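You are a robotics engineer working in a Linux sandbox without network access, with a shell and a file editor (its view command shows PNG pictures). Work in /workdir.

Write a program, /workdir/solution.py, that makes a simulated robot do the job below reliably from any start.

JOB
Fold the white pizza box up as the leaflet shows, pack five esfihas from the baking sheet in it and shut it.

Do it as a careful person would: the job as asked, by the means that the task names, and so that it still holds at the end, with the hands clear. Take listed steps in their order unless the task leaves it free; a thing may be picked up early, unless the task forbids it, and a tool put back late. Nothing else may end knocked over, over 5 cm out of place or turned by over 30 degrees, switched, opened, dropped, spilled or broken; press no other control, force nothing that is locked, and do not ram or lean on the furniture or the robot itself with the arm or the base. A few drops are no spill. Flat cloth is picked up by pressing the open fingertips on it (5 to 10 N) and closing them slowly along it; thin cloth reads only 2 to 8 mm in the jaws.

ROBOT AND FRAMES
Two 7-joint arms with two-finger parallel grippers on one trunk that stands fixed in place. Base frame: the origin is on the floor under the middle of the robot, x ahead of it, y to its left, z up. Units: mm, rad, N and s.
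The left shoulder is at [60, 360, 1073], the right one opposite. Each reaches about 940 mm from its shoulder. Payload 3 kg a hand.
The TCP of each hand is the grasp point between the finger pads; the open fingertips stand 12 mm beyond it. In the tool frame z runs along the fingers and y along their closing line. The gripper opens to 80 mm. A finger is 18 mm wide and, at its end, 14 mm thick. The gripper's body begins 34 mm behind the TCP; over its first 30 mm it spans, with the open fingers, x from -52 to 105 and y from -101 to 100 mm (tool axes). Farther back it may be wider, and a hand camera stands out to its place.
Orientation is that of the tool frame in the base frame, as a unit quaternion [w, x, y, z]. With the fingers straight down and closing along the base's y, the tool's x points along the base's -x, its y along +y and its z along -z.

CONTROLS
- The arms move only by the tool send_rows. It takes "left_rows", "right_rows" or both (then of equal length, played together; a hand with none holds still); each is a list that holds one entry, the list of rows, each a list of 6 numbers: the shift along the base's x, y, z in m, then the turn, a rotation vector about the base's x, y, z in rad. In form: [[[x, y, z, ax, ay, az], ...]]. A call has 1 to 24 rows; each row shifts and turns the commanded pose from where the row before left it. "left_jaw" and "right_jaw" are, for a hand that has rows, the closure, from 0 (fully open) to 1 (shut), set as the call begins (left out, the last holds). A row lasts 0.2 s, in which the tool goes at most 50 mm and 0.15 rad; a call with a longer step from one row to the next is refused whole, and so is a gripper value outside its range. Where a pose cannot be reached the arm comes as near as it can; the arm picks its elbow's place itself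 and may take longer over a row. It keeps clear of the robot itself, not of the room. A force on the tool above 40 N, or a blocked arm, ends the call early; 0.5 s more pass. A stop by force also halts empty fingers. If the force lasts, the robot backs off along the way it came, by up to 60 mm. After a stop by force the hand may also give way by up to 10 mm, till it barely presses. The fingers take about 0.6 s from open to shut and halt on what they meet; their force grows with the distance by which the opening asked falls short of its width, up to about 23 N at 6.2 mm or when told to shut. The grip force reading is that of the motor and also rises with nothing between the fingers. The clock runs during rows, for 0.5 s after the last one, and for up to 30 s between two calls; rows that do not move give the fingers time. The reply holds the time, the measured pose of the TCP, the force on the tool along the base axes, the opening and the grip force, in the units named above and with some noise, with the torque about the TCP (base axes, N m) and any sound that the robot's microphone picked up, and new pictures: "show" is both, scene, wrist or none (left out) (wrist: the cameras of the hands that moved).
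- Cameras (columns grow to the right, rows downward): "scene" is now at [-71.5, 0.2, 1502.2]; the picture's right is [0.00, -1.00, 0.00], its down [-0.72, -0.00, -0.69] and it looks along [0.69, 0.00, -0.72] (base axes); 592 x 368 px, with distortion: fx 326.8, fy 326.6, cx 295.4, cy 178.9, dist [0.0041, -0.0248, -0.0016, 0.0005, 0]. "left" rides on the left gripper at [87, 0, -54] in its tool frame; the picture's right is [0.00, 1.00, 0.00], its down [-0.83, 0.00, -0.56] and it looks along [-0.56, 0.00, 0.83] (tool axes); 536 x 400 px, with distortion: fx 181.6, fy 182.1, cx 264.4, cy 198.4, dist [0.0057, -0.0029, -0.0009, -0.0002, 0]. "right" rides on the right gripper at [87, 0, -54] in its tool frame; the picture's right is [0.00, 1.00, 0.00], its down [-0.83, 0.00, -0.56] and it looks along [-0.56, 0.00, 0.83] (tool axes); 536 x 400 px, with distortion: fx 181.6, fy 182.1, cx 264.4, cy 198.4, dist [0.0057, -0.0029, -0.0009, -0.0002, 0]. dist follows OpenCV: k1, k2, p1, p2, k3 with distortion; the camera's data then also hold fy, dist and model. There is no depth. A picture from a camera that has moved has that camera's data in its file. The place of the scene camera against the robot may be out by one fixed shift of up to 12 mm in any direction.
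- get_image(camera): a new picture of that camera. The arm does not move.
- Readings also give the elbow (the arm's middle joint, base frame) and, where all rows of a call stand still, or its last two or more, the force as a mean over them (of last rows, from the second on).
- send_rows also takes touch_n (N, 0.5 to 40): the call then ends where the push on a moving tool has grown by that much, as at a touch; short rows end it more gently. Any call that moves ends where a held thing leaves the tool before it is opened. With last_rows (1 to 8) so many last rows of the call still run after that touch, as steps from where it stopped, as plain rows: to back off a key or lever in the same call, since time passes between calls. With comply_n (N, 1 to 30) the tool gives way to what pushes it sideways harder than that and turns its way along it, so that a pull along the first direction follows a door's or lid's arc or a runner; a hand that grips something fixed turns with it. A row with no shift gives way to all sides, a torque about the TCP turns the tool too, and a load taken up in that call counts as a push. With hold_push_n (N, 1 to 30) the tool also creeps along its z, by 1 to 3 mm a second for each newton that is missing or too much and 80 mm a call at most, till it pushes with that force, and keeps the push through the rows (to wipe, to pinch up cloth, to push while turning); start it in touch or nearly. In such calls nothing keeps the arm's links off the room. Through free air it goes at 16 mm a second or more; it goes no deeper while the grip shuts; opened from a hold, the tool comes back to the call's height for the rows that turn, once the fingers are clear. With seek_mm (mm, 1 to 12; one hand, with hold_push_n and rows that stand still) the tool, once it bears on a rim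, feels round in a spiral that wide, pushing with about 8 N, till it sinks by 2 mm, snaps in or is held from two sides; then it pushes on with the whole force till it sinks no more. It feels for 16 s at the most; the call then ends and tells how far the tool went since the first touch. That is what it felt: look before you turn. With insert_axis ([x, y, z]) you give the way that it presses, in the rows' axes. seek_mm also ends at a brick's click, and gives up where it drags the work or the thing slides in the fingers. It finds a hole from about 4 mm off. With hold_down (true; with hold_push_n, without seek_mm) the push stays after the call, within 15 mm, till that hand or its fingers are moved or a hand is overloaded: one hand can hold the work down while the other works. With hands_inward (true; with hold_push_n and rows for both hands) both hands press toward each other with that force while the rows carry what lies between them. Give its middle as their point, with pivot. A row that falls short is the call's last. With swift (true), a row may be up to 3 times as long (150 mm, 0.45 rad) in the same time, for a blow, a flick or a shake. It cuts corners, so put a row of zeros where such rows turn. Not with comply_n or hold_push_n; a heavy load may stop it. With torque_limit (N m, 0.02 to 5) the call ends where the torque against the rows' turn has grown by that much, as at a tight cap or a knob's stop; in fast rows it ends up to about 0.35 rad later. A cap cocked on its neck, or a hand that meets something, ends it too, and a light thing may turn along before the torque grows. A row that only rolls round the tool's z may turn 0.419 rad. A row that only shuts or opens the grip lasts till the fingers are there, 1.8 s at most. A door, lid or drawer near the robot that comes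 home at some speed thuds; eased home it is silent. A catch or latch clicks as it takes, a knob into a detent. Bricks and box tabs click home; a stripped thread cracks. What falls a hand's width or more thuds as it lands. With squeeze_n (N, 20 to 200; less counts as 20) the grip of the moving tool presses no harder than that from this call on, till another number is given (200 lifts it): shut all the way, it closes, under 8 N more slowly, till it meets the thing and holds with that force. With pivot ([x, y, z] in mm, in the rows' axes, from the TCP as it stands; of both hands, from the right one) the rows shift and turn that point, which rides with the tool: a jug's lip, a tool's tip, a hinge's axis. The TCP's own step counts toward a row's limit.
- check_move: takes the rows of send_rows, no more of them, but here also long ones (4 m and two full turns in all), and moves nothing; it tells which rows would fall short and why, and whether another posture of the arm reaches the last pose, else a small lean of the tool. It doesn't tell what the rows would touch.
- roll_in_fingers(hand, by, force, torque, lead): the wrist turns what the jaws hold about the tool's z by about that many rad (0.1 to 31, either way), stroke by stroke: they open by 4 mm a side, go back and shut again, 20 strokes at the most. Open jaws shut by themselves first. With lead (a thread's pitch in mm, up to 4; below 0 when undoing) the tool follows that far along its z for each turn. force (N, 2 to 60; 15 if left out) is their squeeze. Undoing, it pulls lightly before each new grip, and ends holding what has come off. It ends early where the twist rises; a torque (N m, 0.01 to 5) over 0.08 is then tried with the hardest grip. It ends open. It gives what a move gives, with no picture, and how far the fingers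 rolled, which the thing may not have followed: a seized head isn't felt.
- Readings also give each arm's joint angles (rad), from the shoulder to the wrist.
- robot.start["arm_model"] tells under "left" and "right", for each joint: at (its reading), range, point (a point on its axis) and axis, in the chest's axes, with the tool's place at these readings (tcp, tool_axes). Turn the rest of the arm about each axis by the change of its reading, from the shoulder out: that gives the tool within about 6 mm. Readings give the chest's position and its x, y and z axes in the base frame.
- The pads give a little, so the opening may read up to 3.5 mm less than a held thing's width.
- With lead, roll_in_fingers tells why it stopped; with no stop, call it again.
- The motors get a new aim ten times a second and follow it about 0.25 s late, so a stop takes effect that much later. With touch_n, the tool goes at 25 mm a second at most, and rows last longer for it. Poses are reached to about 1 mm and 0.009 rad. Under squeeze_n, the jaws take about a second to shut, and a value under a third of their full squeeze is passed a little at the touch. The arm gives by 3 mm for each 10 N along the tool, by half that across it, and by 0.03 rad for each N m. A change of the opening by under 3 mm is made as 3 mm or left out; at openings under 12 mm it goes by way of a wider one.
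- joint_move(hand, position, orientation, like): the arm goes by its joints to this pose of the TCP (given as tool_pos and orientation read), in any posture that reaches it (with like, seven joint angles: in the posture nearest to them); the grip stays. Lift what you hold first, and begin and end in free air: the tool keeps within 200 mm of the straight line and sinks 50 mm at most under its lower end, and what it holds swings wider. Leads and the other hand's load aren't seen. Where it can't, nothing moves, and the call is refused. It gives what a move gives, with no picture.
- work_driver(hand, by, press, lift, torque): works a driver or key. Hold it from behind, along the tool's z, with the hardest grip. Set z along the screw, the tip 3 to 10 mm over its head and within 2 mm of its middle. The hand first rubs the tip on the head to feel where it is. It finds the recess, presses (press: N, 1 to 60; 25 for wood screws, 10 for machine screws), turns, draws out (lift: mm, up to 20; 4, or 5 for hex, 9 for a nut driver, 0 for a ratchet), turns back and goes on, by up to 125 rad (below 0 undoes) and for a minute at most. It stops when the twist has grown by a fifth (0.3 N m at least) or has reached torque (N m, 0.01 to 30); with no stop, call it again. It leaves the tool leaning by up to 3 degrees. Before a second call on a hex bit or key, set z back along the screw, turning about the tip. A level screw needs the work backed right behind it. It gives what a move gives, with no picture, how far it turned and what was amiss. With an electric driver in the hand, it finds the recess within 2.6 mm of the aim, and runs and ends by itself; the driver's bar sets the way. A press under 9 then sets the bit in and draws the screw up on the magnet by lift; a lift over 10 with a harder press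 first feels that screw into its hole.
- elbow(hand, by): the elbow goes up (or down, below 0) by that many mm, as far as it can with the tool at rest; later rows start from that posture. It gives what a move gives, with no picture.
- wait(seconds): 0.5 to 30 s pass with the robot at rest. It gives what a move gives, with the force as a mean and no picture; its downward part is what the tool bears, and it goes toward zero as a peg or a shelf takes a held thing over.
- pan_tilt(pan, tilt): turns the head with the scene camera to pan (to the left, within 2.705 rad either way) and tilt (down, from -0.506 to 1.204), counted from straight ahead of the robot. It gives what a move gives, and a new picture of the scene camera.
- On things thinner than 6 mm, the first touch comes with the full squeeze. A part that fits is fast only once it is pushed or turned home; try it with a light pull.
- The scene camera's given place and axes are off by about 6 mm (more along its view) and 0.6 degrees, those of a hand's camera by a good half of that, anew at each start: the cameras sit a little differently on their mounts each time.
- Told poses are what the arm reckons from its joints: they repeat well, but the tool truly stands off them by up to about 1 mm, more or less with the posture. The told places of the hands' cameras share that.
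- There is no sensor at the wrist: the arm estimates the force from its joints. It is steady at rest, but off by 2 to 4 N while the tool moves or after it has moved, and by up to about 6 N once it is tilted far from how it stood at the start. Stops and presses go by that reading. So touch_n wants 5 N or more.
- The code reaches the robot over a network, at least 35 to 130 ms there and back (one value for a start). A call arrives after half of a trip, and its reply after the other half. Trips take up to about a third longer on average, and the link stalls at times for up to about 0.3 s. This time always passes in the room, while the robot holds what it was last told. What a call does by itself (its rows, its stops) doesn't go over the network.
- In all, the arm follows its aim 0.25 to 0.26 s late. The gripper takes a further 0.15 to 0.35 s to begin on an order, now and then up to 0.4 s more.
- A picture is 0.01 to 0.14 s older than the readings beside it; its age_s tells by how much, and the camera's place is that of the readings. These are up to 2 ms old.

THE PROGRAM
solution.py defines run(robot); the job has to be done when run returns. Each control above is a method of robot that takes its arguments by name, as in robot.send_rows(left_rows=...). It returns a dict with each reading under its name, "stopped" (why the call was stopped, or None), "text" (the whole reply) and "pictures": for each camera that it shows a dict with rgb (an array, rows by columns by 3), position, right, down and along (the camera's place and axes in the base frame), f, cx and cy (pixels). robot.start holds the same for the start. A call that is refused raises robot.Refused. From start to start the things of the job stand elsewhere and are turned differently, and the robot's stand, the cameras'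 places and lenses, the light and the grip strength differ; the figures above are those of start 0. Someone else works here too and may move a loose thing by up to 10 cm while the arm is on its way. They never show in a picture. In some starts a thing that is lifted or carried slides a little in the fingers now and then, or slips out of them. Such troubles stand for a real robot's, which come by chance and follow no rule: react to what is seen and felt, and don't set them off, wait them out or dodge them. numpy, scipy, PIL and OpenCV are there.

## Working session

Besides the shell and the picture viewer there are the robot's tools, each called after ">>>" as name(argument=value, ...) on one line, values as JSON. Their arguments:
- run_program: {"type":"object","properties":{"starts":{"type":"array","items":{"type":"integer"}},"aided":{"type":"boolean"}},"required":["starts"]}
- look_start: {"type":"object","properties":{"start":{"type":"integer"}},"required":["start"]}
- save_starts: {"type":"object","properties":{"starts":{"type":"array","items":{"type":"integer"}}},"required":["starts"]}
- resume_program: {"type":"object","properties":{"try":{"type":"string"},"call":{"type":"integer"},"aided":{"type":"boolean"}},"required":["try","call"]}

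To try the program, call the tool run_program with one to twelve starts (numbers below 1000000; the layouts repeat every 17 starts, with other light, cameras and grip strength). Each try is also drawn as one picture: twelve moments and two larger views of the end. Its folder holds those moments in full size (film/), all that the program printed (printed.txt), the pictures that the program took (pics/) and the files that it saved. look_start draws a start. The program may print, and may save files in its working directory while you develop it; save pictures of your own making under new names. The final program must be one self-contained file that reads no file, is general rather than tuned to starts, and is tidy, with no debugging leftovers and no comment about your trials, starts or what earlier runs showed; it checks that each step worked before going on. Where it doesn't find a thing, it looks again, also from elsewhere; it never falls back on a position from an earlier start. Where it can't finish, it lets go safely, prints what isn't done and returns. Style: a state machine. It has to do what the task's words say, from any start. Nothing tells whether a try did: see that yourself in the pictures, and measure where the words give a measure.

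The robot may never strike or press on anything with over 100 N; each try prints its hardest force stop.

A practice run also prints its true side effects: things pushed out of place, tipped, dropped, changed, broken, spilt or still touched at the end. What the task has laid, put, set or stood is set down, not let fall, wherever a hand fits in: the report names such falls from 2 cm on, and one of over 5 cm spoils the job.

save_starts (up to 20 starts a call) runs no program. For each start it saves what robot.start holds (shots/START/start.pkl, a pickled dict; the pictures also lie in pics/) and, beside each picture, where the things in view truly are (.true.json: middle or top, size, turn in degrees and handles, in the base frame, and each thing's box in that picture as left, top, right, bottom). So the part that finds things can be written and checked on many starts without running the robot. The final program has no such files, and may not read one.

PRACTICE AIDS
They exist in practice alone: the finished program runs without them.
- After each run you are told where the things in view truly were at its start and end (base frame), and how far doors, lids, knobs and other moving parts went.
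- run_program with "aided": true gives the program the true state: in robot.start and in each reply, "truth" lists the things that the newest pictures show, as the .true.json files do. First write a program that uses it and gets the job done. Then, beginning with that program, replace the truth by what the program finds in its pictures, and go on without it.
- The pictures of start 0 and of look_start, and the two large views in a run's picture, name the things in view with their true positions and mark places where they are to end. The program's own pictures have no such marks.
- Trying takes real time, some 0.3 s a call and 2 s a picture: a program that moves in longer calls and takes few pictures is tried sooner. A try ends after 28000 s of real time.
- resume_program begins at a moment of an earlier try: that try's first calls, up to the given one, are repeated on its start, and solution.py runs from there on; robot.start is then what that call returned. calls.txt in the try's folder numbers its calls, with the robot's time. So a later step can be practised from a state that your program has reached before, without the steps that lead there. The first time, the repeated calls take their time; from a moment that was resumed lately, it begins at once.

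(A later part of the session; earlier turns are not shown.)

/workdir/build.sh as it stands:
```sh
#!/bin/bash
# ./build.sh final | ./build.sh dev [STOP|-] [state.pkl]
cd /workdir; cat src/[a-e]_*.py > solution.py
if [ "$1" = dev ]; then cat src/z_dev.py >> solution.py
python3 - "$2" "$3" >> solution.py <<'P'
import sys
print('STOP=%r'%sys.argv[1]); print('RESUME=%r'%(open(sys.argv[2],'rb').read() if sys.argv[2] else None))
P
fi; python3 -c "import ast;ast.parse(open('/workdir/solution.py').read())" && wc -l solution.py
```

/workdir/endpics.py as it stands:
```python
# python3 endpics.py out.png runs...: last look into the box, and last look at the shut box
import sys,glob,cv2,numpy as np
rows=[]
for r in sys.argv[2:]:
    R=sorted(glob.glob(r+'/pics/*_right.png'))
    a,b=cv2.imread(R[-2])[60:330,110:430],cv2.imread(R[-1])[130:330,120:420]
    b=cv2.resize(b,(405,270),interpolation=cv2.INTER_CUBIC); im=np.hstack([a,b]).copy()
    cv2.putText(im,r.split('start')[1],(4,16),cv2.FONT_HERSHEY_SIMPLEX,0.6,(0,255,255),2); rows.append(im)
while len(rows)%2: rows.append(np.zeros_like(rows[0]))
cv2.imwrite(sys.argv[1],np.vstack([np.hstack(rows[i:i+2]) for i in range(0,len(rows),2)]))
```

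```bash
cd /workdir && ./build.sh final && cp solution.py tmp/final_v4.py && python3 -m pyflakes solution.py 2>&1 | head; awk 'length>100' solution.py | head; diff tmp/final_v3.py solution.py
```

```text
1910 solution.py
python3.13: No module named pyflakes
961a962,965
> def midrange(points):
>     return (points.min(axis=0) + points.max(axis=0)) / 2
> 
> 
975c979
<         self.calibrated, self.locked, self.packed, self.snags = False, {}, 0, []
---
>         self.calibrated, self.locked, self.packed, self.snags, self.pulls = False, {}, 0, [], 0
1080c1084
<         self.towel = checks.mean(axis=0) if touches else None
---
>         self.towel = checks if touches else None
1344c1348,1351
<         """If the towel has come along with the blank, draws it gently back to its place."""
---
>         """If the towel has come along with the blank, draws it gently back to its place.
> 
>         That place is told by the towel's ends, since the blank may have hidden some of its checks.
>         """
1351c1358
<         if len(checks) < 20 or np.linalg.norm(self.towel - checks.mean(axis=0)) < 45:
---
>         if len(checks) < 20:
1353c1360,1364
<         if self.visits['tidy_towel'] > 2:
---
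>         middle, way = checks.mean(axis=0), midrange(self.towel) - midrange(checks)
>         off = way if self.pulls else self.towel.mean(axis=0) - middle
>         if np.linalg.norm(off) < (25 if self.pulls == 1 else 45):
>             return 'far_side'
>         if self.pulls == 2:
1354a1366
>         self.pulls += 1
1357c1369
<                       for x, y, _ in (checks.mean(axis=0), self.towel))
---
>                       for x, y, _ in (middle, middle + way))
1669c1681,1684
<         """Step 8: twists the flap in. It has to stay springy, for that keeps the lid shut."""
---
>         """Step 8: twists the flap in. It has to stay springy, for that keeps the lid shut.
> 
>         The hand comes in steeply, so that the wrist stays over the table.
>         """
1673,1674c1688,1691
<         arms.travel({LEFT: flap_grip(box, rise, rise, 70)}, self.table + 260, {LEFT: FULL_GAP})
<         arms.go(LEFT, flap_grip(box, rise, rise), step=25)
---
>         slope = max(rise, 35)
>         arms.travel({LEFT: flap_grip(box, rise, slope + 15, 50)}, self.table + 260,
>                     {LEFT: FULL_GAP})
>         arms.go(LEFT, flap_grip(box, rise, slope), step=25)
1677c1694
<                         ((rise, rise + 30), (45, 110), (40, 135), (35, 155), (48, 112))], step=30)
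---
>                         ((rise, slope + 30), (45, 110), (40, 135), (35, 155), (48, 112))], step=30)
```

>>> run_program(starts=[1055,1042,1043,1044,1045,1046,1047,1048,1049,1050])

```text
start 1055: the program ran to its end; ended at 388 s after 134 calls; force stops 0; side effects: none; picture: runs/092_start1055/film.png
truly, at the start (base frame, mm): white pizza box middle [642.0, 258.0, 745.0], turned -32.0 degrees; esfiha middle [672.0, -180.0, 753.0], turned 145.0 degrees; white pizza box inside top [643.0, 259.0, 747.0], turned -32.0 degrees; esfiha middle [556.0, -63.0, 753.0], turned -135.0 degrees; esfiha middle [614.0, -121.0, 753.0], turned 5.0 degrees; esfiha middle [524.0, -150.0, 753.0], turned -65.0 degrees; esfiha middle [584.0, -211.0, 753.0], turned 75.0 degrees; white pizza box left side middle [542.0, 319.0, 742.0], turned to 0.1 degrees (shut 90.0, open 0.0); baking sheet middle [584.0, -151.0, 745.0], turned -135.0 degrees; white pizza box front wall middle [578.0, 154.0, 745.0], turned to -0.0 degrees (shut 90.0, open 0.0); white pizza box back wall middle [706.0, 362.0, 745.0], turned to 0.0 degrees (shut 90.0, open 0.0); white pizza box left front ear middle [478.0, 214.0, 742.0], turned to 0.2 degrees (shut 90.0, open 0.0); white pizza box wall top middle [566.0, 133.0, 745.0], turned to -0.0 degrees (shut 90.0, open 0.0); white pizza box left back ear middle [606.0, 423.0, 742.0], turned to -0.0 degrees (shut 90.0, open 0.0); white pizza box right side middle [742.0, 197.0, 749.0], turned to -0.0 degrees (shut 90.0, open 0.0); white pizza box inner wall middle [553.0, 113.0, 745.0], turned to -0.0 degrees (shut 90.0, open 0.0)
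truly, at the end (base frame, mm): white pizza box middle [630.0, 230.0, 744.0], turned -33.0 degrees; esfiha middle [673.0, -188.0, 753.0], turned 145.0 degrees; white pizza box inside top [631.0, 231.0, 745.0], turned -33.0 degrees; esfiha middle [557.0, -73.0, 753.0], turned -135.0 degrees; esfiha middle [615.0, -131.0, 753.0], turned 5.0 degrees; esfiha middle [525.0, -160.0, 753.0], turned -65.0 degrees; esfiha middle [586.0, -220.0, 753.0], turned 75.0 degrees; white pizza box left side middle [538.0, 290.0, 758.0], turned to 51.1 degrees (shut 90.0, open 0.0); white pizza box left front ear middle [471.0, 186.0, 757.0], turned to -0.7 degrees (shut 90.0, open 0.0); white pizza box left back ear middle [605.0, 392.0, 758.0], turned to -0.0 degrees (shut 90.0, open 0.0); white pizza box front wall middle [564.0, 127.0, 743.0], turned to 0.6 degrees (shut 90.0, open 0.0); white pizza box back wall middle [697.0, 332.0, 745.0], turned to 0.0 degrees (shut 90.0, open 0.0); white pizza box wall top middle [551.0, 107.0, 744.0], turned to 1.0 degrees (shut 90.0, open 0.0); white pizza box inner wall middle [538.0, 88.0, 744.0], turned to 1.0 degrees (shut 90.0, open 0.0); white pizza box left lid wing middle [672.0, 492.0, 742.0], turned to -0.2 degrees (shut 90.0, open 0.0); white pizza box right side middle [729.0, 166.0, 746.0], turned to 1.1 degrees (shut 90.0, open 0.0)
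truly, parts that move: white pizza box left side turns from 90 (shut) to 0 (open) degrees: 0.1 at the start, 0.1 to 104.2 on the way, 51.1 at the end; white pizza box front wall turns from 90 (shut) to 0 (open) degrees: -0 at the start, -0 to 3.2 on the way, 0.6 at the end; white pizza box back wall turns from 90 (shut) to 0 (open) degrees: 0 at the start, -3.3 to 0.3 on the way, 0 at the end; white pizza box left front ear turns from 90 (shut) to 0 (open) degrees: 0.2 at the start, -3.7 to 1.4 on the way, -0.7 at the end; white pizza box wall top turns from 90 (shut) to 0 (open) degrees: -0 at the start, -0 to 1.6 on the way, 1 at the end; white pizza box left back ear turns from 90 (shut) to 0 (open) degrees: -0 at the start, -0 to -0 on the way, -0 at the end; white pizza box right side turns from 90 (shut) to 0 (open) degrees: -0 at the start, -0 to 1.2 on the way, 1.1 at the end; white pizza box inner wall turns from 90 (shut) to 0 (open) degrees: -0 at the start, -0 to 1.4 on the way, 1 at the end
The towel is caught on the card.
Not done: the far side, and all that comes after.

start 1042: the program ran to its end; ended at 761 s after 358 calls; force stops 0; side effects: none; picture: runs/092_start1042/film.png
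truly, at the start (base frame, mm): white pizza box middle [672.0, 242.0, 741.0], turned -11.0 degrees; esfiha middle [669.0, -146.0, 753.0], turned -81.0 degrees; white pizza box inside top [672.0, 244.0, 743.0], turned -11.0 degrees; esfiha middle [578.0, -123.0, 753.0], turned -11.0 degrees; esfiha middle [615.0, -208.0, 753.0], turned 59.0 degrees; esfiha middle [723.0, -84.0, 753.0], turned 139.0 degrees; esfiha middle [634.0, -58.0, 753.0], turned -151.0 degrees; white pizza box left back ear middle [580.0, 383.0, 741.0], turned to 0.0 degrees (shut 90.0, open 0.0); white pizza box left side middle [557.0, 264.0, 741.0], turned to 0.0 degrees (shut 90.0, open 0.0); white pizza box back wall middle [695.0, 362.0, 741.0], turned to -0.0 degrees (shut 90.0, open 0.0); baking sheet middle [638.0, -118.0, 745.0], turned 139.0 degrees; white pizza box left lid wing middle [611.0, 500.0, 741.0], turned to 0.0 degrees (shut 90.0, open 0.0); white pizza box left front ear middle [534.0, 142.0, 741.0], turned to 0.0 degrees (shut 90.0, open 0.0); white pizza box lid middle [716.0, 477.0, 741.0], turned to 0.0 degrees (shut 90.0, open 0.0); white pizza box front wall middle [649.0, 122.0, 741.0], turned to -0.0 degrees (shut 90.0, open 0.0); white pizza box right back ear middle [809.0, 340.0, 741.0], turned to 0.0 degrees (shut 90.0, open 0.0)
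truly, at the end (base frame, mm): white pizza box middle [565.0, 161.0, 741.0], turned 0.0 degrees; white pizza box inside top [565.0, 163.0, 743.0], turned 0.0 degrees; white pizza box wall top middle [566.0, 62.0, 783.0], turned to 81.2 degrees (shut 90.0, open 0.0); white pizza box left front ear middle [495.0, 62.0, 762.0], turned to 89.5 degrees (shut 90.0, open 0.0); white pizza box front wall middle [566.0, 59.0, 762.0], turned to 89.3 degrees (shut 90.0, open 0.0); white pizza box inner wall middle [566.0, 66.0, 763.0], turned to 97.6 degrees (shut 90.0, open 0.0); white pizza box back wall middle [565.0, 262.0, 762.0], turned to 90.4 degrees (shut 90.0, open 0.0); white pizza box lid middle [565.0, 166.0, 779.0], turned to 91.6 degrees (shut 90.0, open 0.0); baking sheet middle [638.0, -118.0, 745.0], turned 139.0 degrees; white pizza box left side middle [469.0, 161.0, 762.0], turned to 89.2 degrees (shut 90.0, open 0.0); white pizza box left lid wing middle [474.0, 163.0, 763.0], turned to 92.1 degrees (shut 90.0, open 0.0); white pizza box right side middle [662.0, 161.0, 762.0], turned to 89.1 degrees (shut 90.0, open 0.0); leaflet middle [926.0, -45.0, 873.0], turned -97.0 degrees; checked towel middle [924.0, 350.0, 760.0], its own corners [[879.0, 442.0, 742.0], [947.0, 456.0, 741.0], [1000.0, 414.0, 742.0], [866.0, 261.0, 766.0]], 21% lying open
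truly, parts that move: white pizza box left back ear turns from 90 (shut) to 0 (open) degrees: 0 at the start, -6 to 168.8 on the way, 89.7 at the end; white pizza box left side turns from 90 (shut) to 0 (open) degrees: 0 at the start, 0 to 139.3 on the way, 89.2 at the end; white pizza box back wall turns from 90 (shut) to 0 (open) degrees: -0 at the start, -2.8 to 90.6 on the way, 90.4 at the end; white pizza box left lid wing turns from 90 (shut) to 0 (open) degrees: 0 at the start, 0 to 172 on the way, 92.1 at the end; white pizza box left front ear turns from 90 (shut) to 0 (open) degrees: 0 at the start, -5.9 to 168.5 on the way, 89.5 at the end; white pizza box lid turns from 90 (shut) to 0 (open) degrees: 0 at the start, -2 to 91.6 on the way, 91.6 at the end; white pizza box front wall turns from 90 (shut) to 0 (open) degrees: -0 at the start, -0 to 91.6 on the way, 89.3 at the end; white pizza box right back ear turns from 90 (shut) to 0 (open) degrees: 0 at the start, 0 to 167.3 on the way, 89.7 at the end

start 1043: the program ran to its end; ended at 762 s after 351 calls; force stops 0; side effects: none; picture: runs/092_start1043/film.png
truly, at the start (base frame, mm): white pizza box middle [612.0, 224.0, 741.0], turned -18.0 degrees; esfiha middle [609.0, -199.0, 753.0], turned 63.0 degrees; white pizza box inside top [613.0, 225.0, 743.0], turned -18.0 degrees; esfiha middle [529.0, -217.0, 753.0], turned -77.0 degrees; esfiha middle [669.0, -272.0, 753.0], turned 133.0 degrees; esfiha middle [689.0, -181.0, 753.0], turned -157.0 degrees; esfiha middle [585.0, -291.0, 753.0], turned -7.0 degrees; white pizza box right side middle [724.0, 188.0, 741.0], turned to 0.0 degrees (shut 90.0, open 0.0); white pizza box back wall middle [650.0, 340.0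, 741.0], turned to 0.0 degrees (shut 90.0, open 0.0); white pizza box right back ear middle [761.0, 304.0, 741.0], turned to 0.0 degrees (shut 90.0, open 0.0); white pizza box front wall middle [575.0, 107.0, 741.0], turned to -0.0 degrees (shut 90.0, open 0.0); white pizza box left side middle [501.0, 260.0, 741.0], turned to 0.0 degrees (shut 90.0, open 0.0); white pizza box wall top middle [567.0, 85.0, 741.0], turned to 0.0 degrees (shut 90.0, open 0.0); white pizza box right front ear middle [686.0, 70.0, 741.0], turned to 0.0 degrees (shut 90.0, open 0.0); white pizza box left back ear middle [538.0, 375.0, 741.0], turned to 0.0 degrees (shut 90.0, open 0.0); baking sheet middle [618.0, -240.0, 745.0], turned -77.0 degrees
truly, at the end (base frame, mm): white pizza box middle [566.0, 142.0, 741.0], turned -1.0 degrees; white pizza box inside top [566.0, 143.0, 743.0], turned -1.0 degrees; white pizza box wall top middle [564.0, 43.0, 783.0], turned to 79.4 degrees (shut 90.0, open 0.0); white pizza box left front ear middle [493.0, 45.0, 762.0], turned to 89.5 degrees (shut 90.0, open 0.0); white pizza box front wall middle [564.0, 40.0, 762.0], turned to 89.4 degrees (shut 90.0, open 0.0); white pizza box inner wall middle [564.0, 47.0, 764.0], turned to 99.4 degrees (shut 90.0, open 0.0); white pizza box lid flap middle [564.0, 50.0, 760.0], turned to 88.8 degrees (shut 90.0, open 0.0); white pizza box back wall middle [568.0, 243.0, 762.0], turned to 90.4 degrees (shut 90.0, open 0.0); white pizza box lid middle [566.0, 146.0, 779.0], turned to 91.6 degrees (shut 90.0, open 0.0); white pizza box left side middle [469.0, 144.0, 762.0], turned to 89.2 degrees (shut 90.0, open 0.0); white pizza box left lid wing middle [475.0, 146.0, 763.0], turned to 91.1 degrees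 (shut 90.0, open 0.0); white pizza box right side middle [663.0, 139.0, 762.0], turned to 89.1 degrees (shut 90.0, open 0.0); baking sheet middle [618.0, -240.0, 745.0], turned -77.0 degrees; checked towel middle [924.0, 250.0, 759.0], its own corners [[879.0, 342.0, 742.0], [946.0, 356.0, 741.0], [1000.0, 314.0, 742.0], [866.0, 161.0, 766.0]], 21% lying open
truly, parts that move: white pizza box right side turns from 90 (shut) to 0 (open) degrees: 0 at the start, 0 to 114.8 on the way, 89.1 at the end; white pizza box back wall turns from 90 (shut) to 0 (open) degrees: 0 at the start, -2.9 to 90.6 on the way, 90.4 at the end; white pizza box right back ear turns from 90 (shut) to 0 (open) degrees: 0 at the start, 0 to 167.9 on the way, 89.7 at the end; white pizza box front wall turns from 90 (shut) to 0 (open) degrees: -0 at the start, -0 to 91.6 on the way, 89.4 at the end; white pizza box left side turns from 90 (shut) to 0 (open) degrees: 0 at the start, 0 to 139.4 on the way, 89.2 at the end; white pizza box wall top turns from 90 (shut) to 0 (open) degrees: 0 at the start, 0 to 98.3 on the way, 79.4 at the end; white pizza box right front ear turns from 90 (shut) to 0 (open) degrees: 0 at the start, 0 to 166.9 on the way, 89.5 at the end; white pizza box left back ear turns from 90 (shut) to 0 (open) degrees: 0 at the start, -6 to 168.5 on the way, 89.7 at the end

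start 1044: the program ran to its end; ended at 752 s after 350 calls; force stops 0; side effects: none; picture: runs/092_start1044/film.png
truly, at the start (base frame, mm): white pizza box middle [628.0, 279.0, 741.0], turned 29.0 degrees; esfiha middle [751.0, -60.0, 753.0], turned -156.0 degrees; white pizza box inside top [627.0, 280.0, 743.0], turned 29.0 degrees; esfiha middle [742.0, -145.0, 753.0], turned 64.0 degrees; esfiha middle [663.0, -93.0, 753.0], turned 134.0 degrees; esfiha middle [654.0, -175.0, 753.0], turned -6.0 degrees; esfiha middle [672.0, -12.0, 753.0], turned -86.0 degrees; baking sheet middle [705.0, -98.0, 745.0], turned -6.0 degrees; white pizza box left back ear middle [467.0, 329.0, 741.0], turned to 0.0 degrees (shut 90.0, open 0.0); white pizza box left side middle [525.0, 223.0, 741.0], turned to 0.0 degrees (shut 90.0, open 0.0); white pizza box back wall middle [569.0, 386.0, 741.0], turned to -0.0 degrees (shut 90.0, open 0.0); white pizza box left lid wing middle [417.0, 440.0, 741.0], turned to 0.0 degrees (shut 90.0, open 0.0); white pizza box left front ear middle [585.0, 114.0, 741.0], turned to 0.0 degrees (shut 90.0, open 0.0); white pizza box lid middle [513.0, 489.0, 741.0], turned to -0.0 degrees (shut 90.0, open 0.0); white pizza box front wall middle [686.0, 172.0, 741.0], turned to -0.0 degrees (shut 90.0, open 0.0); white pizza box wall top middle [698.0, 151.0, 741.0], turned to 0.0 degrees (shut 90.0, open 0.0)
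truly, at the end (base frame, mm): white pizza box middle [569.0, 152.0, 741.0], turned -1.0 degrees; white pizza box inside top [569.0, 154.0, 743.0], turned -1.0 degrees; white pizza box wall top middle [568.0, 54.0, 783.0], turned to 82.6 degrees (shut 90.0, open 0.0); white pizza box left front ear middle [497.0, 55.0, 762.0], turned to 89.5 degrees (shut 90.0, open 0.0); white pizza box front wall middle [568.0, 51.0, 762.0], turned to 89.3 degrees (shut 90.0, open 0.0); white pizza box inner wall middle [568.0, 58.0, 763.0], turned to 96.4 degrees (shut 90.0, open 0.0); white pizza box lid flap middle [568.0, 61.0, 760.0], turned to 88.8 degrees (shut 90.0, open 0.0); white pizza box back wall middle [570.0, 254.0, 762.0], turned to 90.4 degrees (shut 90.0, open 0.0); white pizza box lid middle [569.0, 157.0, 779.0], turned to 91.6 degrees (shut 90.0, open 0.0); white pizza box left lid wing middle [478.0, 156.0, 763.0], turned to 92.8 degrees (shut 90.0, open 0.0); white pizza box left side middle [472.0, 153.0, 762.0], turned to 89.2 degrees (shut 90.0, open 0.0); baking sheet middle [705.0, -98.0, 745.0], turned -6.0 degrees; white pizza box right side middle [666.0, 151.0, 762.0], turned to 89.1 degrees (shut 90.0, open 0.0); checked towel middle [924.0, 350.0, 760.0], its own corners [[879.0, 442.0, 742.0], [947.0, 456.0, 741.0], [1000.0, 414.0, 742.0], [863.0, 263.0, 766.0]], 21% lying open
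truly, parts that move: white pizza box left back ear turns from 90 (shut) to 0 (open) degrees: 0 at the start, -6 to 168.7 on the way, 89.8 at the end; white pizza box left side turns from 90 (shut) to 0 (open) degrees: 0 at the start, 0 to 139.3 on the way, 89.2 at the end; white pizza box back wall turns from 90 (shut) to 0 (open) degrees: -0 at the start, -3.1 to 90.6 on the way, 90.4 at the end; white pizza box left lid wing turns from 90 (shut) to 0 (open) degrees: 0 at the start, 0 to 172 on the way, 92.8 at the end; white pizza box left front ear turns from 90 (shut) to 0 (open) degrees: 0 at the start, -5.9 to 168.6 on the way, 89.5 at the end; white pizza box lid turns from 90 (shut) to 0 (open) degrees: -0 at the start, -1.9 to 91.6 on the way, 91.6 at the end; white pizza box front wall turns from 90 (shut) to 0 (open) degrees: -0 at the start, -0 to 91.6 on the way, 89.3 at the end; white pizza box wall top turns from 90 (shut) to 0 (open) degrees: 0 at the start, 0 to 98.2 on the way, 82.6 at the end
pack: the esfiha has moved

start 1045: the program ran to its end; ended at 771 s after 359 calls; force stops 0; side effects: none; picture: runs/092_start1045/film.png
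truly, at the start (base frame, mm): white pizza box middle [708.0, 203.0, 742.0], turned -5.0 degrees; esfiha middle [583.0, -205.0, 753.0], turned 54.0 degrees; white pizza box inside top [708.0, 204.0, 744.0], turned -5.0 degrees; esfiha middle [609.0, -56.0, 753.0], turned -156.0 degrees; esfiha middle [642.0, -131.0, 753.0], turned -16.0 degrees; esfiha middle [676.0, -206.0, 753.0], turned 124.0 degrees; esfiha middle [548.0, -126.0, 753.0], turned -86.0 degrees; white pizza box left side middle [591.0, 213.0, 742.0], turned to 0.0 degrees (shut 90.0, open 0.0); white pizza box left front ear middle [580.0, 90.0, 742.0], turned to 0.0 degrees (shut 90.0, open 0.0); baking sheet middle [604.0, -148.0, 745.0], turned -156.0 degrees; white pizza box left back ear middle [603.0, 334.0, 742.0], turned to -0.0 degrees (shut 90.0, open 0.0); white pizza box front wall middle [697.0, 81.0, 742.0], turned to -0.0 degrees (shut 90.0, open 0.0); white pizza box wall top middle [694.0, 57.0, 742.0], turned to -0.0 degrees (shut 90.0, open 0.0); white pizza box inner wall middle [692.0, 34.0, 742.0], turned to -0.0 degrees (shut 90.0, open 0.0); white pizza box back wall middle [719.0, 324.0, 742.0], turned to -0.0 degrees (shut 90.0, open 0.0); white pizza box right side middle [825.0, 192.0, 742.0], turned to -0.0 degrees (shut 90.0, open 0.0)
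truly, at the end (base frame, mm): white pizza box middle [565.0, 149.0, 741.0], turned 0.0 degrees; white pizza box inside top [565.0, 150.0, 743.0], turned 0.0 degrees; white pizza box wall top middle [565.0, 50.0, 783.0], turned to 79.9 degrees (shut 90.0, open 0.0); white pizza box left front ear middle [494.0, 50.0, 762.0], turned to 89.5 degrees (shut 90.0, open 0.0); white pizza box front wall middle [565.0, 47.0, 762.0], turned to 89.4 degrees (shut 90.0, open 0.0); white pizza box inner wall middle [565.0, 54.0, 764.0], turned to 99.0 degrees (shut 90.0, open 0.0); white pizza box lid flap middle [565.0, 57.0, 761.0], turned to 89.3 degrees (shut 90.0, open 0.0); white pizza box back wall middle [564.0, 250.0, 762.0], turned to 90.4 degrees (shut 90.0, open 0.0); baking sheet middle [604.0, -148.0, 745.0], turned -156.0 degrees; white pizza box lid middle [565.0, 153.0, 780.0], turned to 91.0 degrees (shut 90.0, open 0.0); white pizza box left lid wing middle [473.0, 150.0, 764.0], turned to 90.3 degrees (shut 90.0, open 0.0); white pizza box left side middle [468.0, 148.0, 762.0], turned to 89.1 degrees (shut 90.0, open 0.0); white pizza box right side middle [662.0, 149.0, 762.0], turned to 89.0 degrees (shut 90.0, open 0.0); checked towel middle [923.0, 350.0, 759.0], its own corners [[873.0, 441.0, 744.0], [945.0, 458.0, 741.0], [1000.0, 414.0, 742.0], [866.0, 260.0, 766.0]], 22% lying open; leaflet middle [978.0, -23.0, 873.0], turned -87.0 degrees
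truly, parts that move: white pizza box left side turns from 90 (shut) to 0 (open) degrees: 0 at the start, 0 to 141.3 on the way, 89.1 at the end; white pizza box left front ear turns from 90 (shut) to 0 (open) degrees: 0 at the start, -9.6 to 167.5 on the way, 89.5 at the end; white pizza box left back ear turns from 90 (shut) to 0 (open) degrees: -0 at the start, -9.8 to 168.9 on the way, 89.8 at the end; white pizza box front wall turns from 90 (shut) to 0 (open) degrees: -0 at the start, -0 to 91.6 on the way, 89.4 at the end; white pizza box wall top turns from 90 (shut) to 0 (open) degrees: -0 at the start, -0 to 98.2 on the way, 79.9 at the end; white pizza box inner wall turns from 90 (shut) to 0 (open) degrees: -0 at the start, -0 to 114.4 on the way, 99 at the end; white pizza box back wall turns from 90 (shut) to 0 (open) degrees: -0 at the start, -2.9 to 90.6 on the way, 90.4 at the end; white pizza box right side turns from 90 (shut) to 0 (open) degrees: -0 at the start, -0 to 115.2 on the way, 89 at the end

start 1046: the program ran to its end; ended at 777 s after 355 calls; force stops 0; side effects: none; picture: runs/092_start1046/film.png
truly, at the start (base frame, mm): white pizza box middle [606.0, 286.0, 741.0], turned -12.0 degrees; esfiha middle [567.0, -173.0, 753.0], turned -34.0 degrees; white pizza box inside top [606.0, 288.0, 743.0], turned -12.0 degrees; esfiha middle [550.0, -82.0, 753.0], turned -104.0 degrees; esfiha middle [709.0, -123.0, 753.0], turned 176.0 degrees; esfiha middle [650.0, -195.0, 753.0], turned 106.0 degrees; esfiha middle [630.0, -103.0, 753.0], turned 36.0 degrees; white pizza box left side middle [491.0, 310.0, 741.0], turned to 0.0 degrees (shut 90.0, open 0.0); white pizza box back wall middle [631.0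, 406.0, 741.0], turned to -0.0 degrees (shut 90.0, open 0.0); white pizza box left back ear middle [516.0, 429.0, 741.0], turned to 0.0 degrees (shut 90.0, open 0.0); white pizza box front wall middle [581.0, 166.0, 741.0], turned to -0.0 degrees (shut 90.0, open 0.0); white pizza box right side middle [720.0, 262.0, 741.0], turned to 0.0 degrees (shut 90.0, open 0.0); baking sheet middle [619.0, -143.0, 745.0], turned -104.0 degrees; white pizza box left front ear middle [466.0, 189.0, 741.0], turned to 0.0 degrees (shut 90.0, open 0.0); white pizza box wall top middle [576.0, 143.0, 741.0], turned to 0.0 degrees (shut 90.0, open 0.0); white pizza box right back ear middle [745.0, 381.0, 741.0], turned to 0.0 degrees (shut 90.0, open 0.0)
truly, at the end (base frame, mm): white pizza box middle [515.0, 144.0, 741.0], turned 0.0 degrees; white pizza box inside top [515.0, 146.0, 743.0], turned 0.0 degrees; white pizza box wall top middle [515.0, 45.0, 783.0], turned to 79.1 degrees (shut 90.0, open 0.0); white pizza box left front ear middle [444.0, 45.0, 762.0], turned to 89.5 degrees (shut 90.0, open 0.0); white pizza box front wall middle [515.0, 42.0, 762.0], turned to 89.4 degrees (shut 90.0, open 0.0); white pizza box inner wall middle [515.0, 49.0, 764.0], turned to 99.8 degrees (shut 90.0, open 0.0); white pizza box lid flap middle [515.0, 53.0, 760.0], turned to 88.8 degrees (shut 90.0, open 0.0); white pizza box back wall middle [514.0, 245.0, 762.0], turned to 90.4 degrees (shut 90.0, open 0.0); white pizza box lid middle [515.0, 149.0, 779.0], turned to 91.6 degrees (shut 90.0, open 0.0); white pizza box left side middle [418.0, 144.0, 762.0], turned to 89.2 degrees (shut 90.0, open 0.0); white pizza box left lid wing middle [423.0, 146.0, 763.0], turned to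 90.8 degrees (shut 90.0, open 0.0); baking sheet middle [619.0, -143.0, 745.0], turned -104.0 degrees; white pizza box right side middle [612.0, 144.0, 762.0], turned to 89.1 degrees (shut 90.0, open 0.0); checked towel middle [874.0, 350.0, 760.0], its own corners [[829.0, 442.0, 742.0], [897.0, 456.0, 741.0], [950.0, 414.0, 742.0], [813.0, 262.0, 766.0]], 21% lying open; leaflet middle [925.0, 9.0, 873.0], turned -101.0 degrees
truly, parts that move: white pizza box left side turns from 90 (shut) to 0 (open) degrees: 0 at the start, 0 to 140.5 on the way, 89.2 at the end; white pizza box back wall turns from 90 (shut) to 0 (open) degrees: -0 at the start, -2.9 to 90.6 on the way, 90.4 at the end; white pizza box left back ear turns from 90 (shut) to 0 (open) degrees: 0 at the start, -8 to 168.8 on the way, 89.8 at the end; white pizza box front wall turns from 90 (shut) to 0 (open) degrees: -0 at the start, -0.1 to 91.6 on the way, 89.4 at the end; white pizza box right side turns from 90 (shut) to 0 (open) degrees: 0 at the start, 0 to 113.6 on the way, 89.1 at the end; white pizza box left front ear turns from 90 (shut) to 0 (open) degrees: 0 at the start, -7.8 to 168.5 on the way, 89.5 at the end; white pizza box wall top turns from 90 (shut) to 0 (open) degrees: 0 at the start, 0 to 98.3 on the way, 79.1 at the end; white pizza box right back ear turns from 90 (shut) to 0 (open) degrees: 0 at the start, 0 to 166.8 on the way, 89.8 at the end

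start 1047: the program ran to its end; ended at 717 s after 337 calls; force stops 0; side effects: none; picture: runs/092_start1047/film.png
truly, at the start (base frame, mm): white pizza box middle [656.0, 207.0, 741.0], turned -1.0 degrees; esfiha middle [623.0, -127.0, 753.0], turned -96.0 degrees; white pizza box inside top [656.0, 208.0, 743.0], turned -1.0 degrees; esfiha middle [644.0, -210.0, 753.0], turned 44.0 degrees; esfiha middle [694.0, -68.0, 753.0], turned -166.0 degrees; esfiha middle [715.0, -148.0, 753.0], turned -26.0 degrees; esfiha middle [735.0, -227.0, 753.0], turned 114.0 degrees; white pizza box left side middle [539.0, 208.0, 741.0], turned to 0.0 degrees (shut 90.0, open 0.0); white pizza box front wall middle [655.0, 84.0, 741.0], turned to -0.0 degrees (shut 90.0, open 0.0); white pizza box wall top middle [655.0, 60.0, 741.0], turned to 0.0 degrees (shut 90.0, open 0.0); white pizza box left front ear middle [538.0, 84.0, 741.0], turned to 0.0 degrees (shut 90.0, open 0.0); white pizza box inner wall middle [654.0, 37.0, 741.0], turned to 0.0 degrees (shut 90.0, open 0.0); white pizza box right side middle [773.0, 205.0, 741.0], turned to 0.0 degrees (shut 90.0, open 0.0); white pizza box back wall middle [658.0, 329.0, 741.0], turned to 0.0 degrees (shut 90.0, open 0.0); white pizza box left back ear middle [541.0, 329.0, 741.0], turned to 0.0 degrees (shut 90.0, open 0.0); white pizza box right front ear middle [772.0, 81.0, 741.0], turned to 0.0 degrees (shut 90.0, open 0.0)
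truly, at the end (base frame, mm): white pizza box middle [564.0, 143.0, 741.0], turned -1.0 degrees; white pizza box inside top [564.0, 145.0, 743.0], turned -1.0 degrees; white pizza box wall top middle [563.0, 45.0, 783.0], turned to 81.3 degrees (shut 90.0, open 0.0); white pizza box left front ear middle [492.0, 46.0, 762.0], turned to 89.5 degrees (shut 90.0, open 0.0); white pizza box front wall middle [563.0, 42.0, 762.0], turned to 89.3 degrees (shut 90.0, open 0.0); white pizza box inner wall middle [563.0, 49.0, 763.0], turned to 97.6 degrees (shut 90.0, open 0.0); white pizza box back wall middle [565.0, 245.0, 762.0], turned to 90.3 degrees (shut 90.0, open 0.0); white pizza box lid middle [564.0, 148.0, 779.0], turned to 91.6 degrees (shut 90.0, open 0.0); white pizza box left side middle [468.0, 144.0, 762.0], turned to 89.2 degrees (shut 90.0, open 0.0); white pizza box left lid wing middle [473.0, 147.0, 763.0], turned to 91.7 degrees (shut 90.0, open 0.0); white pizza box right side middle [661.0, 142.0, 762.0], turned to 89.1 degrees (shut 90.0, open 0.0); baking sheet middle [674.0, -158.0, 745.0], turned -166.0 degrees; checked towel middle [924.0, 250.0, 759.0], its own corners [[879.0, 342.0, 742.0], [946.0, 356.0, 741.0], [1000.0, 314.0, 742.0], [866.0, 161.0, 766.0]], 21% lying open; leaflet middle [924.0, -79.0, 873.0], turned -91.0 degrees
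truly, parts that move: white pizza box left side turns from 90 (shut) to 0 (open) degrees: 0 at the start, 0 to 140.1 on the way, 89.2 at the end; white pizza box front wall turns from 90 (shut) to 0 (open) degrees: -0 at the start, -0 to 91.6 on the way, 89.3 at the end; white pizza box wall top turns from 90 (shut) to 0 (open) degrees: 0 at the start, 0 to 98.2 on the way, 81.3 at the end; white pizza box left front ear turns from 90 (shut) to 0 (open) degrees: 0 at the start, -6.8 to 168.4 on the way, 89.5 at the end; white pizza box inner wall turns from 90 (shut) to 0 (open) degrees: 0 at the start, 0 to 112 on the way, 97.6 at the end; white pizza box right side turns from 90 (shut) to 0 (open) degrees: 0 at the start, 0 to 106.9 on the way, 89.1 at the end; white pizza box back wall turns from 90 (shut) to 0 (open) degrees: 0 at the start, -2.9 to 90.6 on the way, 90.3 at the end; white pizza box left back ear turns from 90 (shut) to 0 (open) degrees: 0 at the start, -7 to 168.6 on the way, 89.7 at the end

start 1048: the program ran to its end; ended at 756 s after 353 calls; force stops 0; side effects: none; picture: runs/092_start1048/film.png
truly, at the start (base frame, mm): white pizza box middle [641.0, 198.0, 741.0], turned -13.0 degrees; esfiha middle [586.0, -130.0, 753.0], turned -46.0 degrees; white pizza box inside top [642.0, 200.0, 743.0], turned -13.0 degrees; esfiha middle [569.0, -221.0, 753.0], turned 24.0 degrees; esfiha middle [648.0, -201.0, 753.0], turned -116.0 degrees; esfiha middle [670.0, -109.0, 753.0], turned 174.0 degrees; esfiha middle [728.0, -181.0, 753.0], turned 104.0 degrees; white pizza box left side middle [527.0, 224.0, 741.0], turned to 0.0 degrees (shut 90.0, open 0.0); white pizza box left back ear middle [554.0, 343.0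, 741.0], turned to 0.0 degrees (shut 90.0, open 0.0); white pizza box back wall middle [668.0, 318.0, 741.0], turned to 0.0 degrees (shut 90.0, open 0.0); baking sheet middle [638.0, -160.0, 745.0], turned 104.0 degrees; white pizza box front wall middle [614.0, 79.0, 741.0], turned to -0.0 degrees (shut 90.0, open 0.0); white pizza box left front ear middle [500.0, 103.0, 741.0], turned to 0.0 degrees (shut 90.0, open 0.0); white pizza box right side middle [756.0, 173.0, 741.0], turned to 0.0 degrees (shut 90.0, open 0.0); white pizza box wall top middle [609.0, 56.0, 741.0], turned to 0.0 degrees (shut 90.0, open 0.0); white pizza box inner wall middle [604.0, 33.0, 741.0], turned to 0.0 degrees (shut 90.0, open 0.0)
truly, at the end (base frame, mm): white pizza box middle [565.0, 146.0, 741.0], turned 1.0 degrees; white pizza box inside top [565.0, 147.0, 743.0], turned 1.0 degrees; white pizza box wall top middle [566.0, 47.0, 783.0], turned to 79.2 degrees (shut 90.0, open 0.0); white pizza box left front ear middle [495.0, 47.0, 762.0], turned to 89.5 degrees (shut 90.0, open 0.0); white pizza box front wall middle [566.0, 44.0, 762.0], turned to 89.4 degrees (shut 90.0, open 0.0); white pizza box inner wall middle [566.0, 51.0, 764.0], turned to 99.6 degrees (shut 90.0, open 0.0); white pizza box lid flap middle [566.0, 54.0, 760.0], turned to 88.8 degrees (shut 90.0, open 0.0); white pizza box back wall middle [563.0, 247.0, 762.0], turned to 90.4 degrees (shut 90.0, open 0.0); white pizza box lid middle [565.0, 150.0, 779.0], turned to 91.6 degrees (shut 90.0, open 0.0); white pizza box left side middle [468.0, 145.0, 762.0], turned to 89.1 degrees (shut 90.0, open 0.0); white pizza box left lid wing middle [473.0, 147.0, 763.0], turned to 91.4 degrees (shut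 90.0, open 0.0); baking sheet middle [638.0, -160.0, 745.0], turned 104.0 degrees; white pizza box right side middle [661.0, 147.0, 762.0], turned to 89.1 degrees (shut 90.0, open 0.0); checked towel middle [924.0, 250.0, 760.0], its own corners [[879.0, 342.0, 742.0], [947.0, 356.0, 741.0], [1000.0, 314.0, 742.0], [867.0, 161.0, 766.0]], 21% lying open; leaflet middle [924.0, -182.0, 873.0], turned -90.0 degrees
truly, parts that move: white pizza box left side turns from 90 (shut) to 0 (open) degrees: 0 at the start, 0 to 139.9 on the way, 89.1 at the end; white pizza box left back ear turns from 90 (shut) to 0 (open) degrees: 0 at the start, -6.5 to 169.2 on the way, 89.8 at the end; white pizza box back wall turns from 90 (shut) to 0 (open) degrees: 0 at the start, -3 to 90.6 on the way, 90.4 at the end; white pizza box front wall turns from 90 (shut) to 0 (open) degrees: -0 at the start, -0 to 91.6 on the way, 89.4 at the end; white pizza box left front ear turns from 90 (shut) to 0 (open) degrees: 0 at the start, -6.4 to 166.1 on the way, 89.5 at the end; white pizza box right side turns from 90 (shut) to 0 (open) degrees: 0 at the start, 0 to 115.1 on the way, 89.1 at the end; white pizza box wall top turns from 90 (shut) to 0 (open) degrees: 0 at the start, 0 to 98 on the way, 79.2 at the end; white pizza box inner wall turns from 90 (shut) to 0 (open) degrees: 0 at the start, 0 to 118.4 on the way, 99.6 at the end

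start 1049: the program ran to its end; ended at 801 s after 370 calls; force stops 0; side effects: none; picture: runs/092_start1049/film.png
truly, at the start (base frame, mm): white pizza box middle [641.0, 264.0, 741.0], turned 2.0 degrees; esfiha middle [677.0, -204.0, 753.0], turned 106.0 degrees; white pizza box inside top [641.0, 265.0, 743.0], turned 2.0 degrees; esfiha middle [593.0, -183.0, 753.0], turned -34.0 degrees; esfiha middle [735.0, -133.0, 753.0], turned 176.0 degrees; esfiha middle [656.0, -112.0, 753.0], turned 36.0 degrees; esfiha middle [576.0, -92.0, 753.0], turned -104.0 degrees; white pizza box left side middle [524.0, 260.0, 741.0], turned to 0.0 degrees (shut 90.0, open 0.0); white pizza box front wall middle [645.0, 141.0, 741.0], turned to -0.0 degrees (shut 90.0, open 0.0); white pizza box left front ear middle [528.0, 137.0, 741.0], turned to 0.0 degrees (shut 90.0, open 0.0); white pizza box wall top middle [645.0, 118.0, 741.0], turned to 0.0 degrees (shut 90.0, open 0.0); white pizza box back wall middle [638.0, 386.0, 741.0], turned to -0.0 degrees (shut 90.0, open 0.0); white pizza box left back ear middle [521.0, 382.0, 741.0], turned to 0.0 degrees (shut 90.0, open 0.0); white pizza box inner wall middle [646.0, 94.0, 741.0], turned to 0.0 degrees (shut 90.0, open 0.0); white pizza box right side middle [758.0, 267.0, 741.0], turned to 0.0 degrees (shut 90.0, open 0.0); white pizza box right front ear middle [762.0, 143.0, 741.0], turned to 0.0 degrees (shut 90.0, open 0.0)
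truly, at the end (base frame, mm): white pizza box middle [566.0, 143.0, 741.0], turned 0.0 degrees; white pizza box inside top [566.0, 145.0, 743.0], turned 0.0 degrees; white pizza box wall top middle [566.0, 44.0, 783.0], turned to 80.0 degrees (shut 90.0, open 0.0); white pizza box left front ear middle [495.0, 44.0, 762.0], turned to 89.5 degrees (shut 90.0, open 0.0); white pizza box front wall middle [566.0, 41.0, 762.0], turned to 89.4 degrees (shut 90.0, open 0.0); white pizza box inner wall middle [566.0, 48.0, 764.0], turned to 98.9 degrees (shut 90.0, open 0.0); white pizza box lid flap middle [566.0, 52.0, 760.0], turned to 88.6 degrees (shut 90.0, open 0.0); white pizza box back wall middle [565.0, 244.0, 762.0], turned to 90.2 degrees (shut 90.0, open 0.0); white pizza box lid middle [566.0, 148.0, 779.0], turned to 91.7 degrees (shut 90.0, open 0.0); white pizza box left side middle [469.0, 142.0, 762.0], turned to 89.2 degrees (shut 90.0, open 0.0); white pizza box left lid wing middle [474.0, 145.0, 763.0], turned to 91.8 degrees (shut 90.0, open 0.0); baking sheet middle [645.0, -153.0, 745.0], turned -104.0 degrees; white pizza box right side middle [663.0, 144.0, 762.0], turned to 89.2 degrees (shut 90.0, open 0.0); checked towel middle [924.0, 350.0, 760.0], its own corners [[879.0, 442.0, 742.0], [947.0, 456.0, 741.0], [1000.0, 414.0, 742.0], [867.0, 261.0, 766.0]], 21% lying open; leaflet middle [960.0, -32.0, 873.0], turned -98.0 degrees
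truly, parts that move: white pizza box left side turns from 90 (shut) to 0 (open) degrees: 0 at the start, 0 to 140.6 on the way, 89.2 at the end; white pizza box front wall turns from 90 (shut) to 0 (open) degrees: -0 at the start, -0 to 91.6 on the way, 89.4 at the end; white pizza box left front ear turns from 90 (shut) to 0 (open) degrees: 0 at the start, -7.6 to 166.7 on the way, 89.5 at the end; white pizza box wall top turns from 90 (shut) to 0 (open) degrees: 0 at the start, 0 to 98.2 on the way, 80 at the end; white pizza box back wall turns from 90 (shut) to 0 (open) degrees: -0 at the start, -2.9 to 90.6 on the way, 90.2 at the end; white pizza box left back ear turns from 90 (shut) to 0 (open) degrees: 0 at the start, -7.7 to 168.6 on the way, 89.7 at the end; white pizza box inner wall turns from 90 (shut) to 0 (open) degrees: 0 at the start, 0 to 116.5 on the way, 98.9 at the end; white pizza box right side turns from 90 (shut) to 0 (open) degrees: 0 at the start, 0 to 115.3 on the way, 89.2 at the end
pack: the esfiha has moved
pack: stopped in row 4 (right hand): the held thing left the tool; the commanded pose is now the measured one

start 1050: the program ran to its end; ended at 749 s after 354 calls; force stops 0; side effects: none; picture: runs/092_start1050/film.png
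truly, at the start (base frame, mm): white pizza box middle [590.0, 247.0, 741.0], turned -6.0 degrees; esfiha middle [684.0, -195.0, 753.0], turned 75.0 degrees; white pizza box inside top [590.0, 249.0, 743.0], turned -6.0 degrees; esfiha middle [604.0, -242.0, 753.0], turned 5.0 degrees; esfiha middle [589.0, -78.0, 753.0], turned -75.0 degrees; esfiha middle [596.0, -160.0, 753.0], turned 145.0 degrees; esfiha middle [676.0, -110.0, 753.0], turned -145.0 degrees; white pizza box left side middle [473.0, 260.0, 741.0], turned to 0.0 degrees (shut 90.0, open 0.0); white pizza box front wall middle [576.0, 126.0, 741.0], turned to -0.0 degrees (shut 90.0, open 0.0); white pizza box left front ear middle [460.0, 137.0, 741.0], turned to 0.0 degrees (shut 90.0, open 0.0); baking sheet middle [638.0, -156.0, 745.0], turned 5.0 degrees; white pizza box wall top middle [573.0, 102.0, 741.0], turned to 0.0 degrees (shut 90.0, open 0.0); white pizza box inner wall middle [571.0, 79.0, 741.0], turned to 0.0 degrees (shut 90.0, open 0.0); white pizza box left back ear middle [487.0, 381.0, 741.0], turned to 0.0 degrees (shut 90.0, open 0.0); white pizza box back wall middle [603.0, 369.0, 741.0], turned to -0.0 degrees (shut 90.0, open 0.0); white pizza box right side middle [706.0, 234.0, 741.0], turned to 0.0 degrees (shut 90.0, open 0.0)
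truly, at the end (base frame, mm): white pizza box middle [516.0, 146.0, 741.0], turned 0.0 degrees; white pizza box inside top [516.0, 148.0, 743.0], turned 0.0 degrees; white pizza box wall top middle [516.0, 48.0, 783.0], turned to 79.0 degrees (shut 90.0, open 0.0); white pizza box left front ear middle [445.0, 48.0, 762.0], turned to 89.5 degrees (shut 90.0, open 0.0); white pizza box front wall middle [516.0, 44.0, 762.0], turned to 89.4 degrees (shut 90.0, open 0.0); white pizza box inner wall middle [516.0, 51.0, 764.0], turned to 99.8 degrees (shut 90.0, open 0.0); white pizza box lid flap middle [516.0, 55.0, 760.0], turned to 88.8 degrees (shut 90.0, open 0.0); white pizza box back wall middle [516.0, 248.0, 762.0], turned to 90.4 degrees (shut 90.0, open 0.0); white pizza box lid middle [516.0, 151.0, 779.0], turned to 91.6 degrees (shut 90.0, open 0.0); white pizza box left side middle [419.0, 146.0, 762.0], turned to 89.2 degrees (shut 90.0, open 0.0); white pizza box left lid wing middle [425.0, 149.0, 763.0], turned to 91.8 degrees (shut 90.0, open 0.0); white pizza box right side middle [613.0, 146.0, 762.0], turned to 89.1 degrees (shut 90.0, open 0.0); baking sheet middle [638.0, -156.0, 745.0], turned 5.0 degrees; checked towel middle [874.0, 300.0, 759.0], its own corners [[829.0, 392.0, 742.0], [896.0, 407.0, 741.0], [951.0, 364.0, 742.0], [813.0, 211.0, 766.0]], 21% lying open
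truly, parts that move: white pizza box left side turns from 90 (shut) to 0 (open) degrees: 0 at the start, 0 to 139.3 on the way, 89.2 at the end; white pizza box front wall turns from 90 (shut) to 0 (open) degrees: -0 at the start, -0 to 91.6 on the way, 89.4 at the end; white pizza box left front ear turns from 90 (shut) to 0 (open) degrees: 0 at the start, -5.3 to 166.1 on the way, 89.5 at the end; white pizza box wall top turns from 90 (shut) to 0 (open) degrees: 0 at the start, 0 to 98.3 on the way, 79 at the end; white pizza box inner wall turns from 90 (shut) to 0 (open) degrees: 0 at the start, 0 to 116.8 on the way, 99.8 at the end; white pizza box left back ear turns from 90 (shut) to 0 (open) degrees: 0 at the start, -5.4 to 168.2 on the way, 89.8 at the end; white pizza box back wall turns from 90 (shut) to 0 (open) degrees: -0 at the start, -3 to 90.6 on the way, 90.4 at the end; white pizza box right side turns from 90 (shut) to 0 (open) degrees: 0 at the start, 0 to 114 on the way, 89.1 at the end
```

```bash
cd /workdir && python3 endpics.py tmp/end092.png runs/092_start104[2-9] runs/092_start1050; ls runs/092_start1055/pics | grep png | tr '\n' ' '
```

```text
000_left.png 000_right.png 000_scene.png 002_scene.png 003_left.png 004_right.png 007_left.png 008_right.png 058_left.png 059_right.png 063_left.png 064_right.png 066_left.png 067_right.png 068_scene.png 071_left.png 072_right.png 083_left.png 084_right.png 087_left.png 088_right.png 097_left.png 098_right.png 101_left.png 102_right.png 112_left.png 113_right.png 115_left.png 116_right.png 125_left.png 126_right.png 128_left.png 129_right.png 137_left.png 146_left.png 150_left.png 159_left.png 162_left.png 
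```

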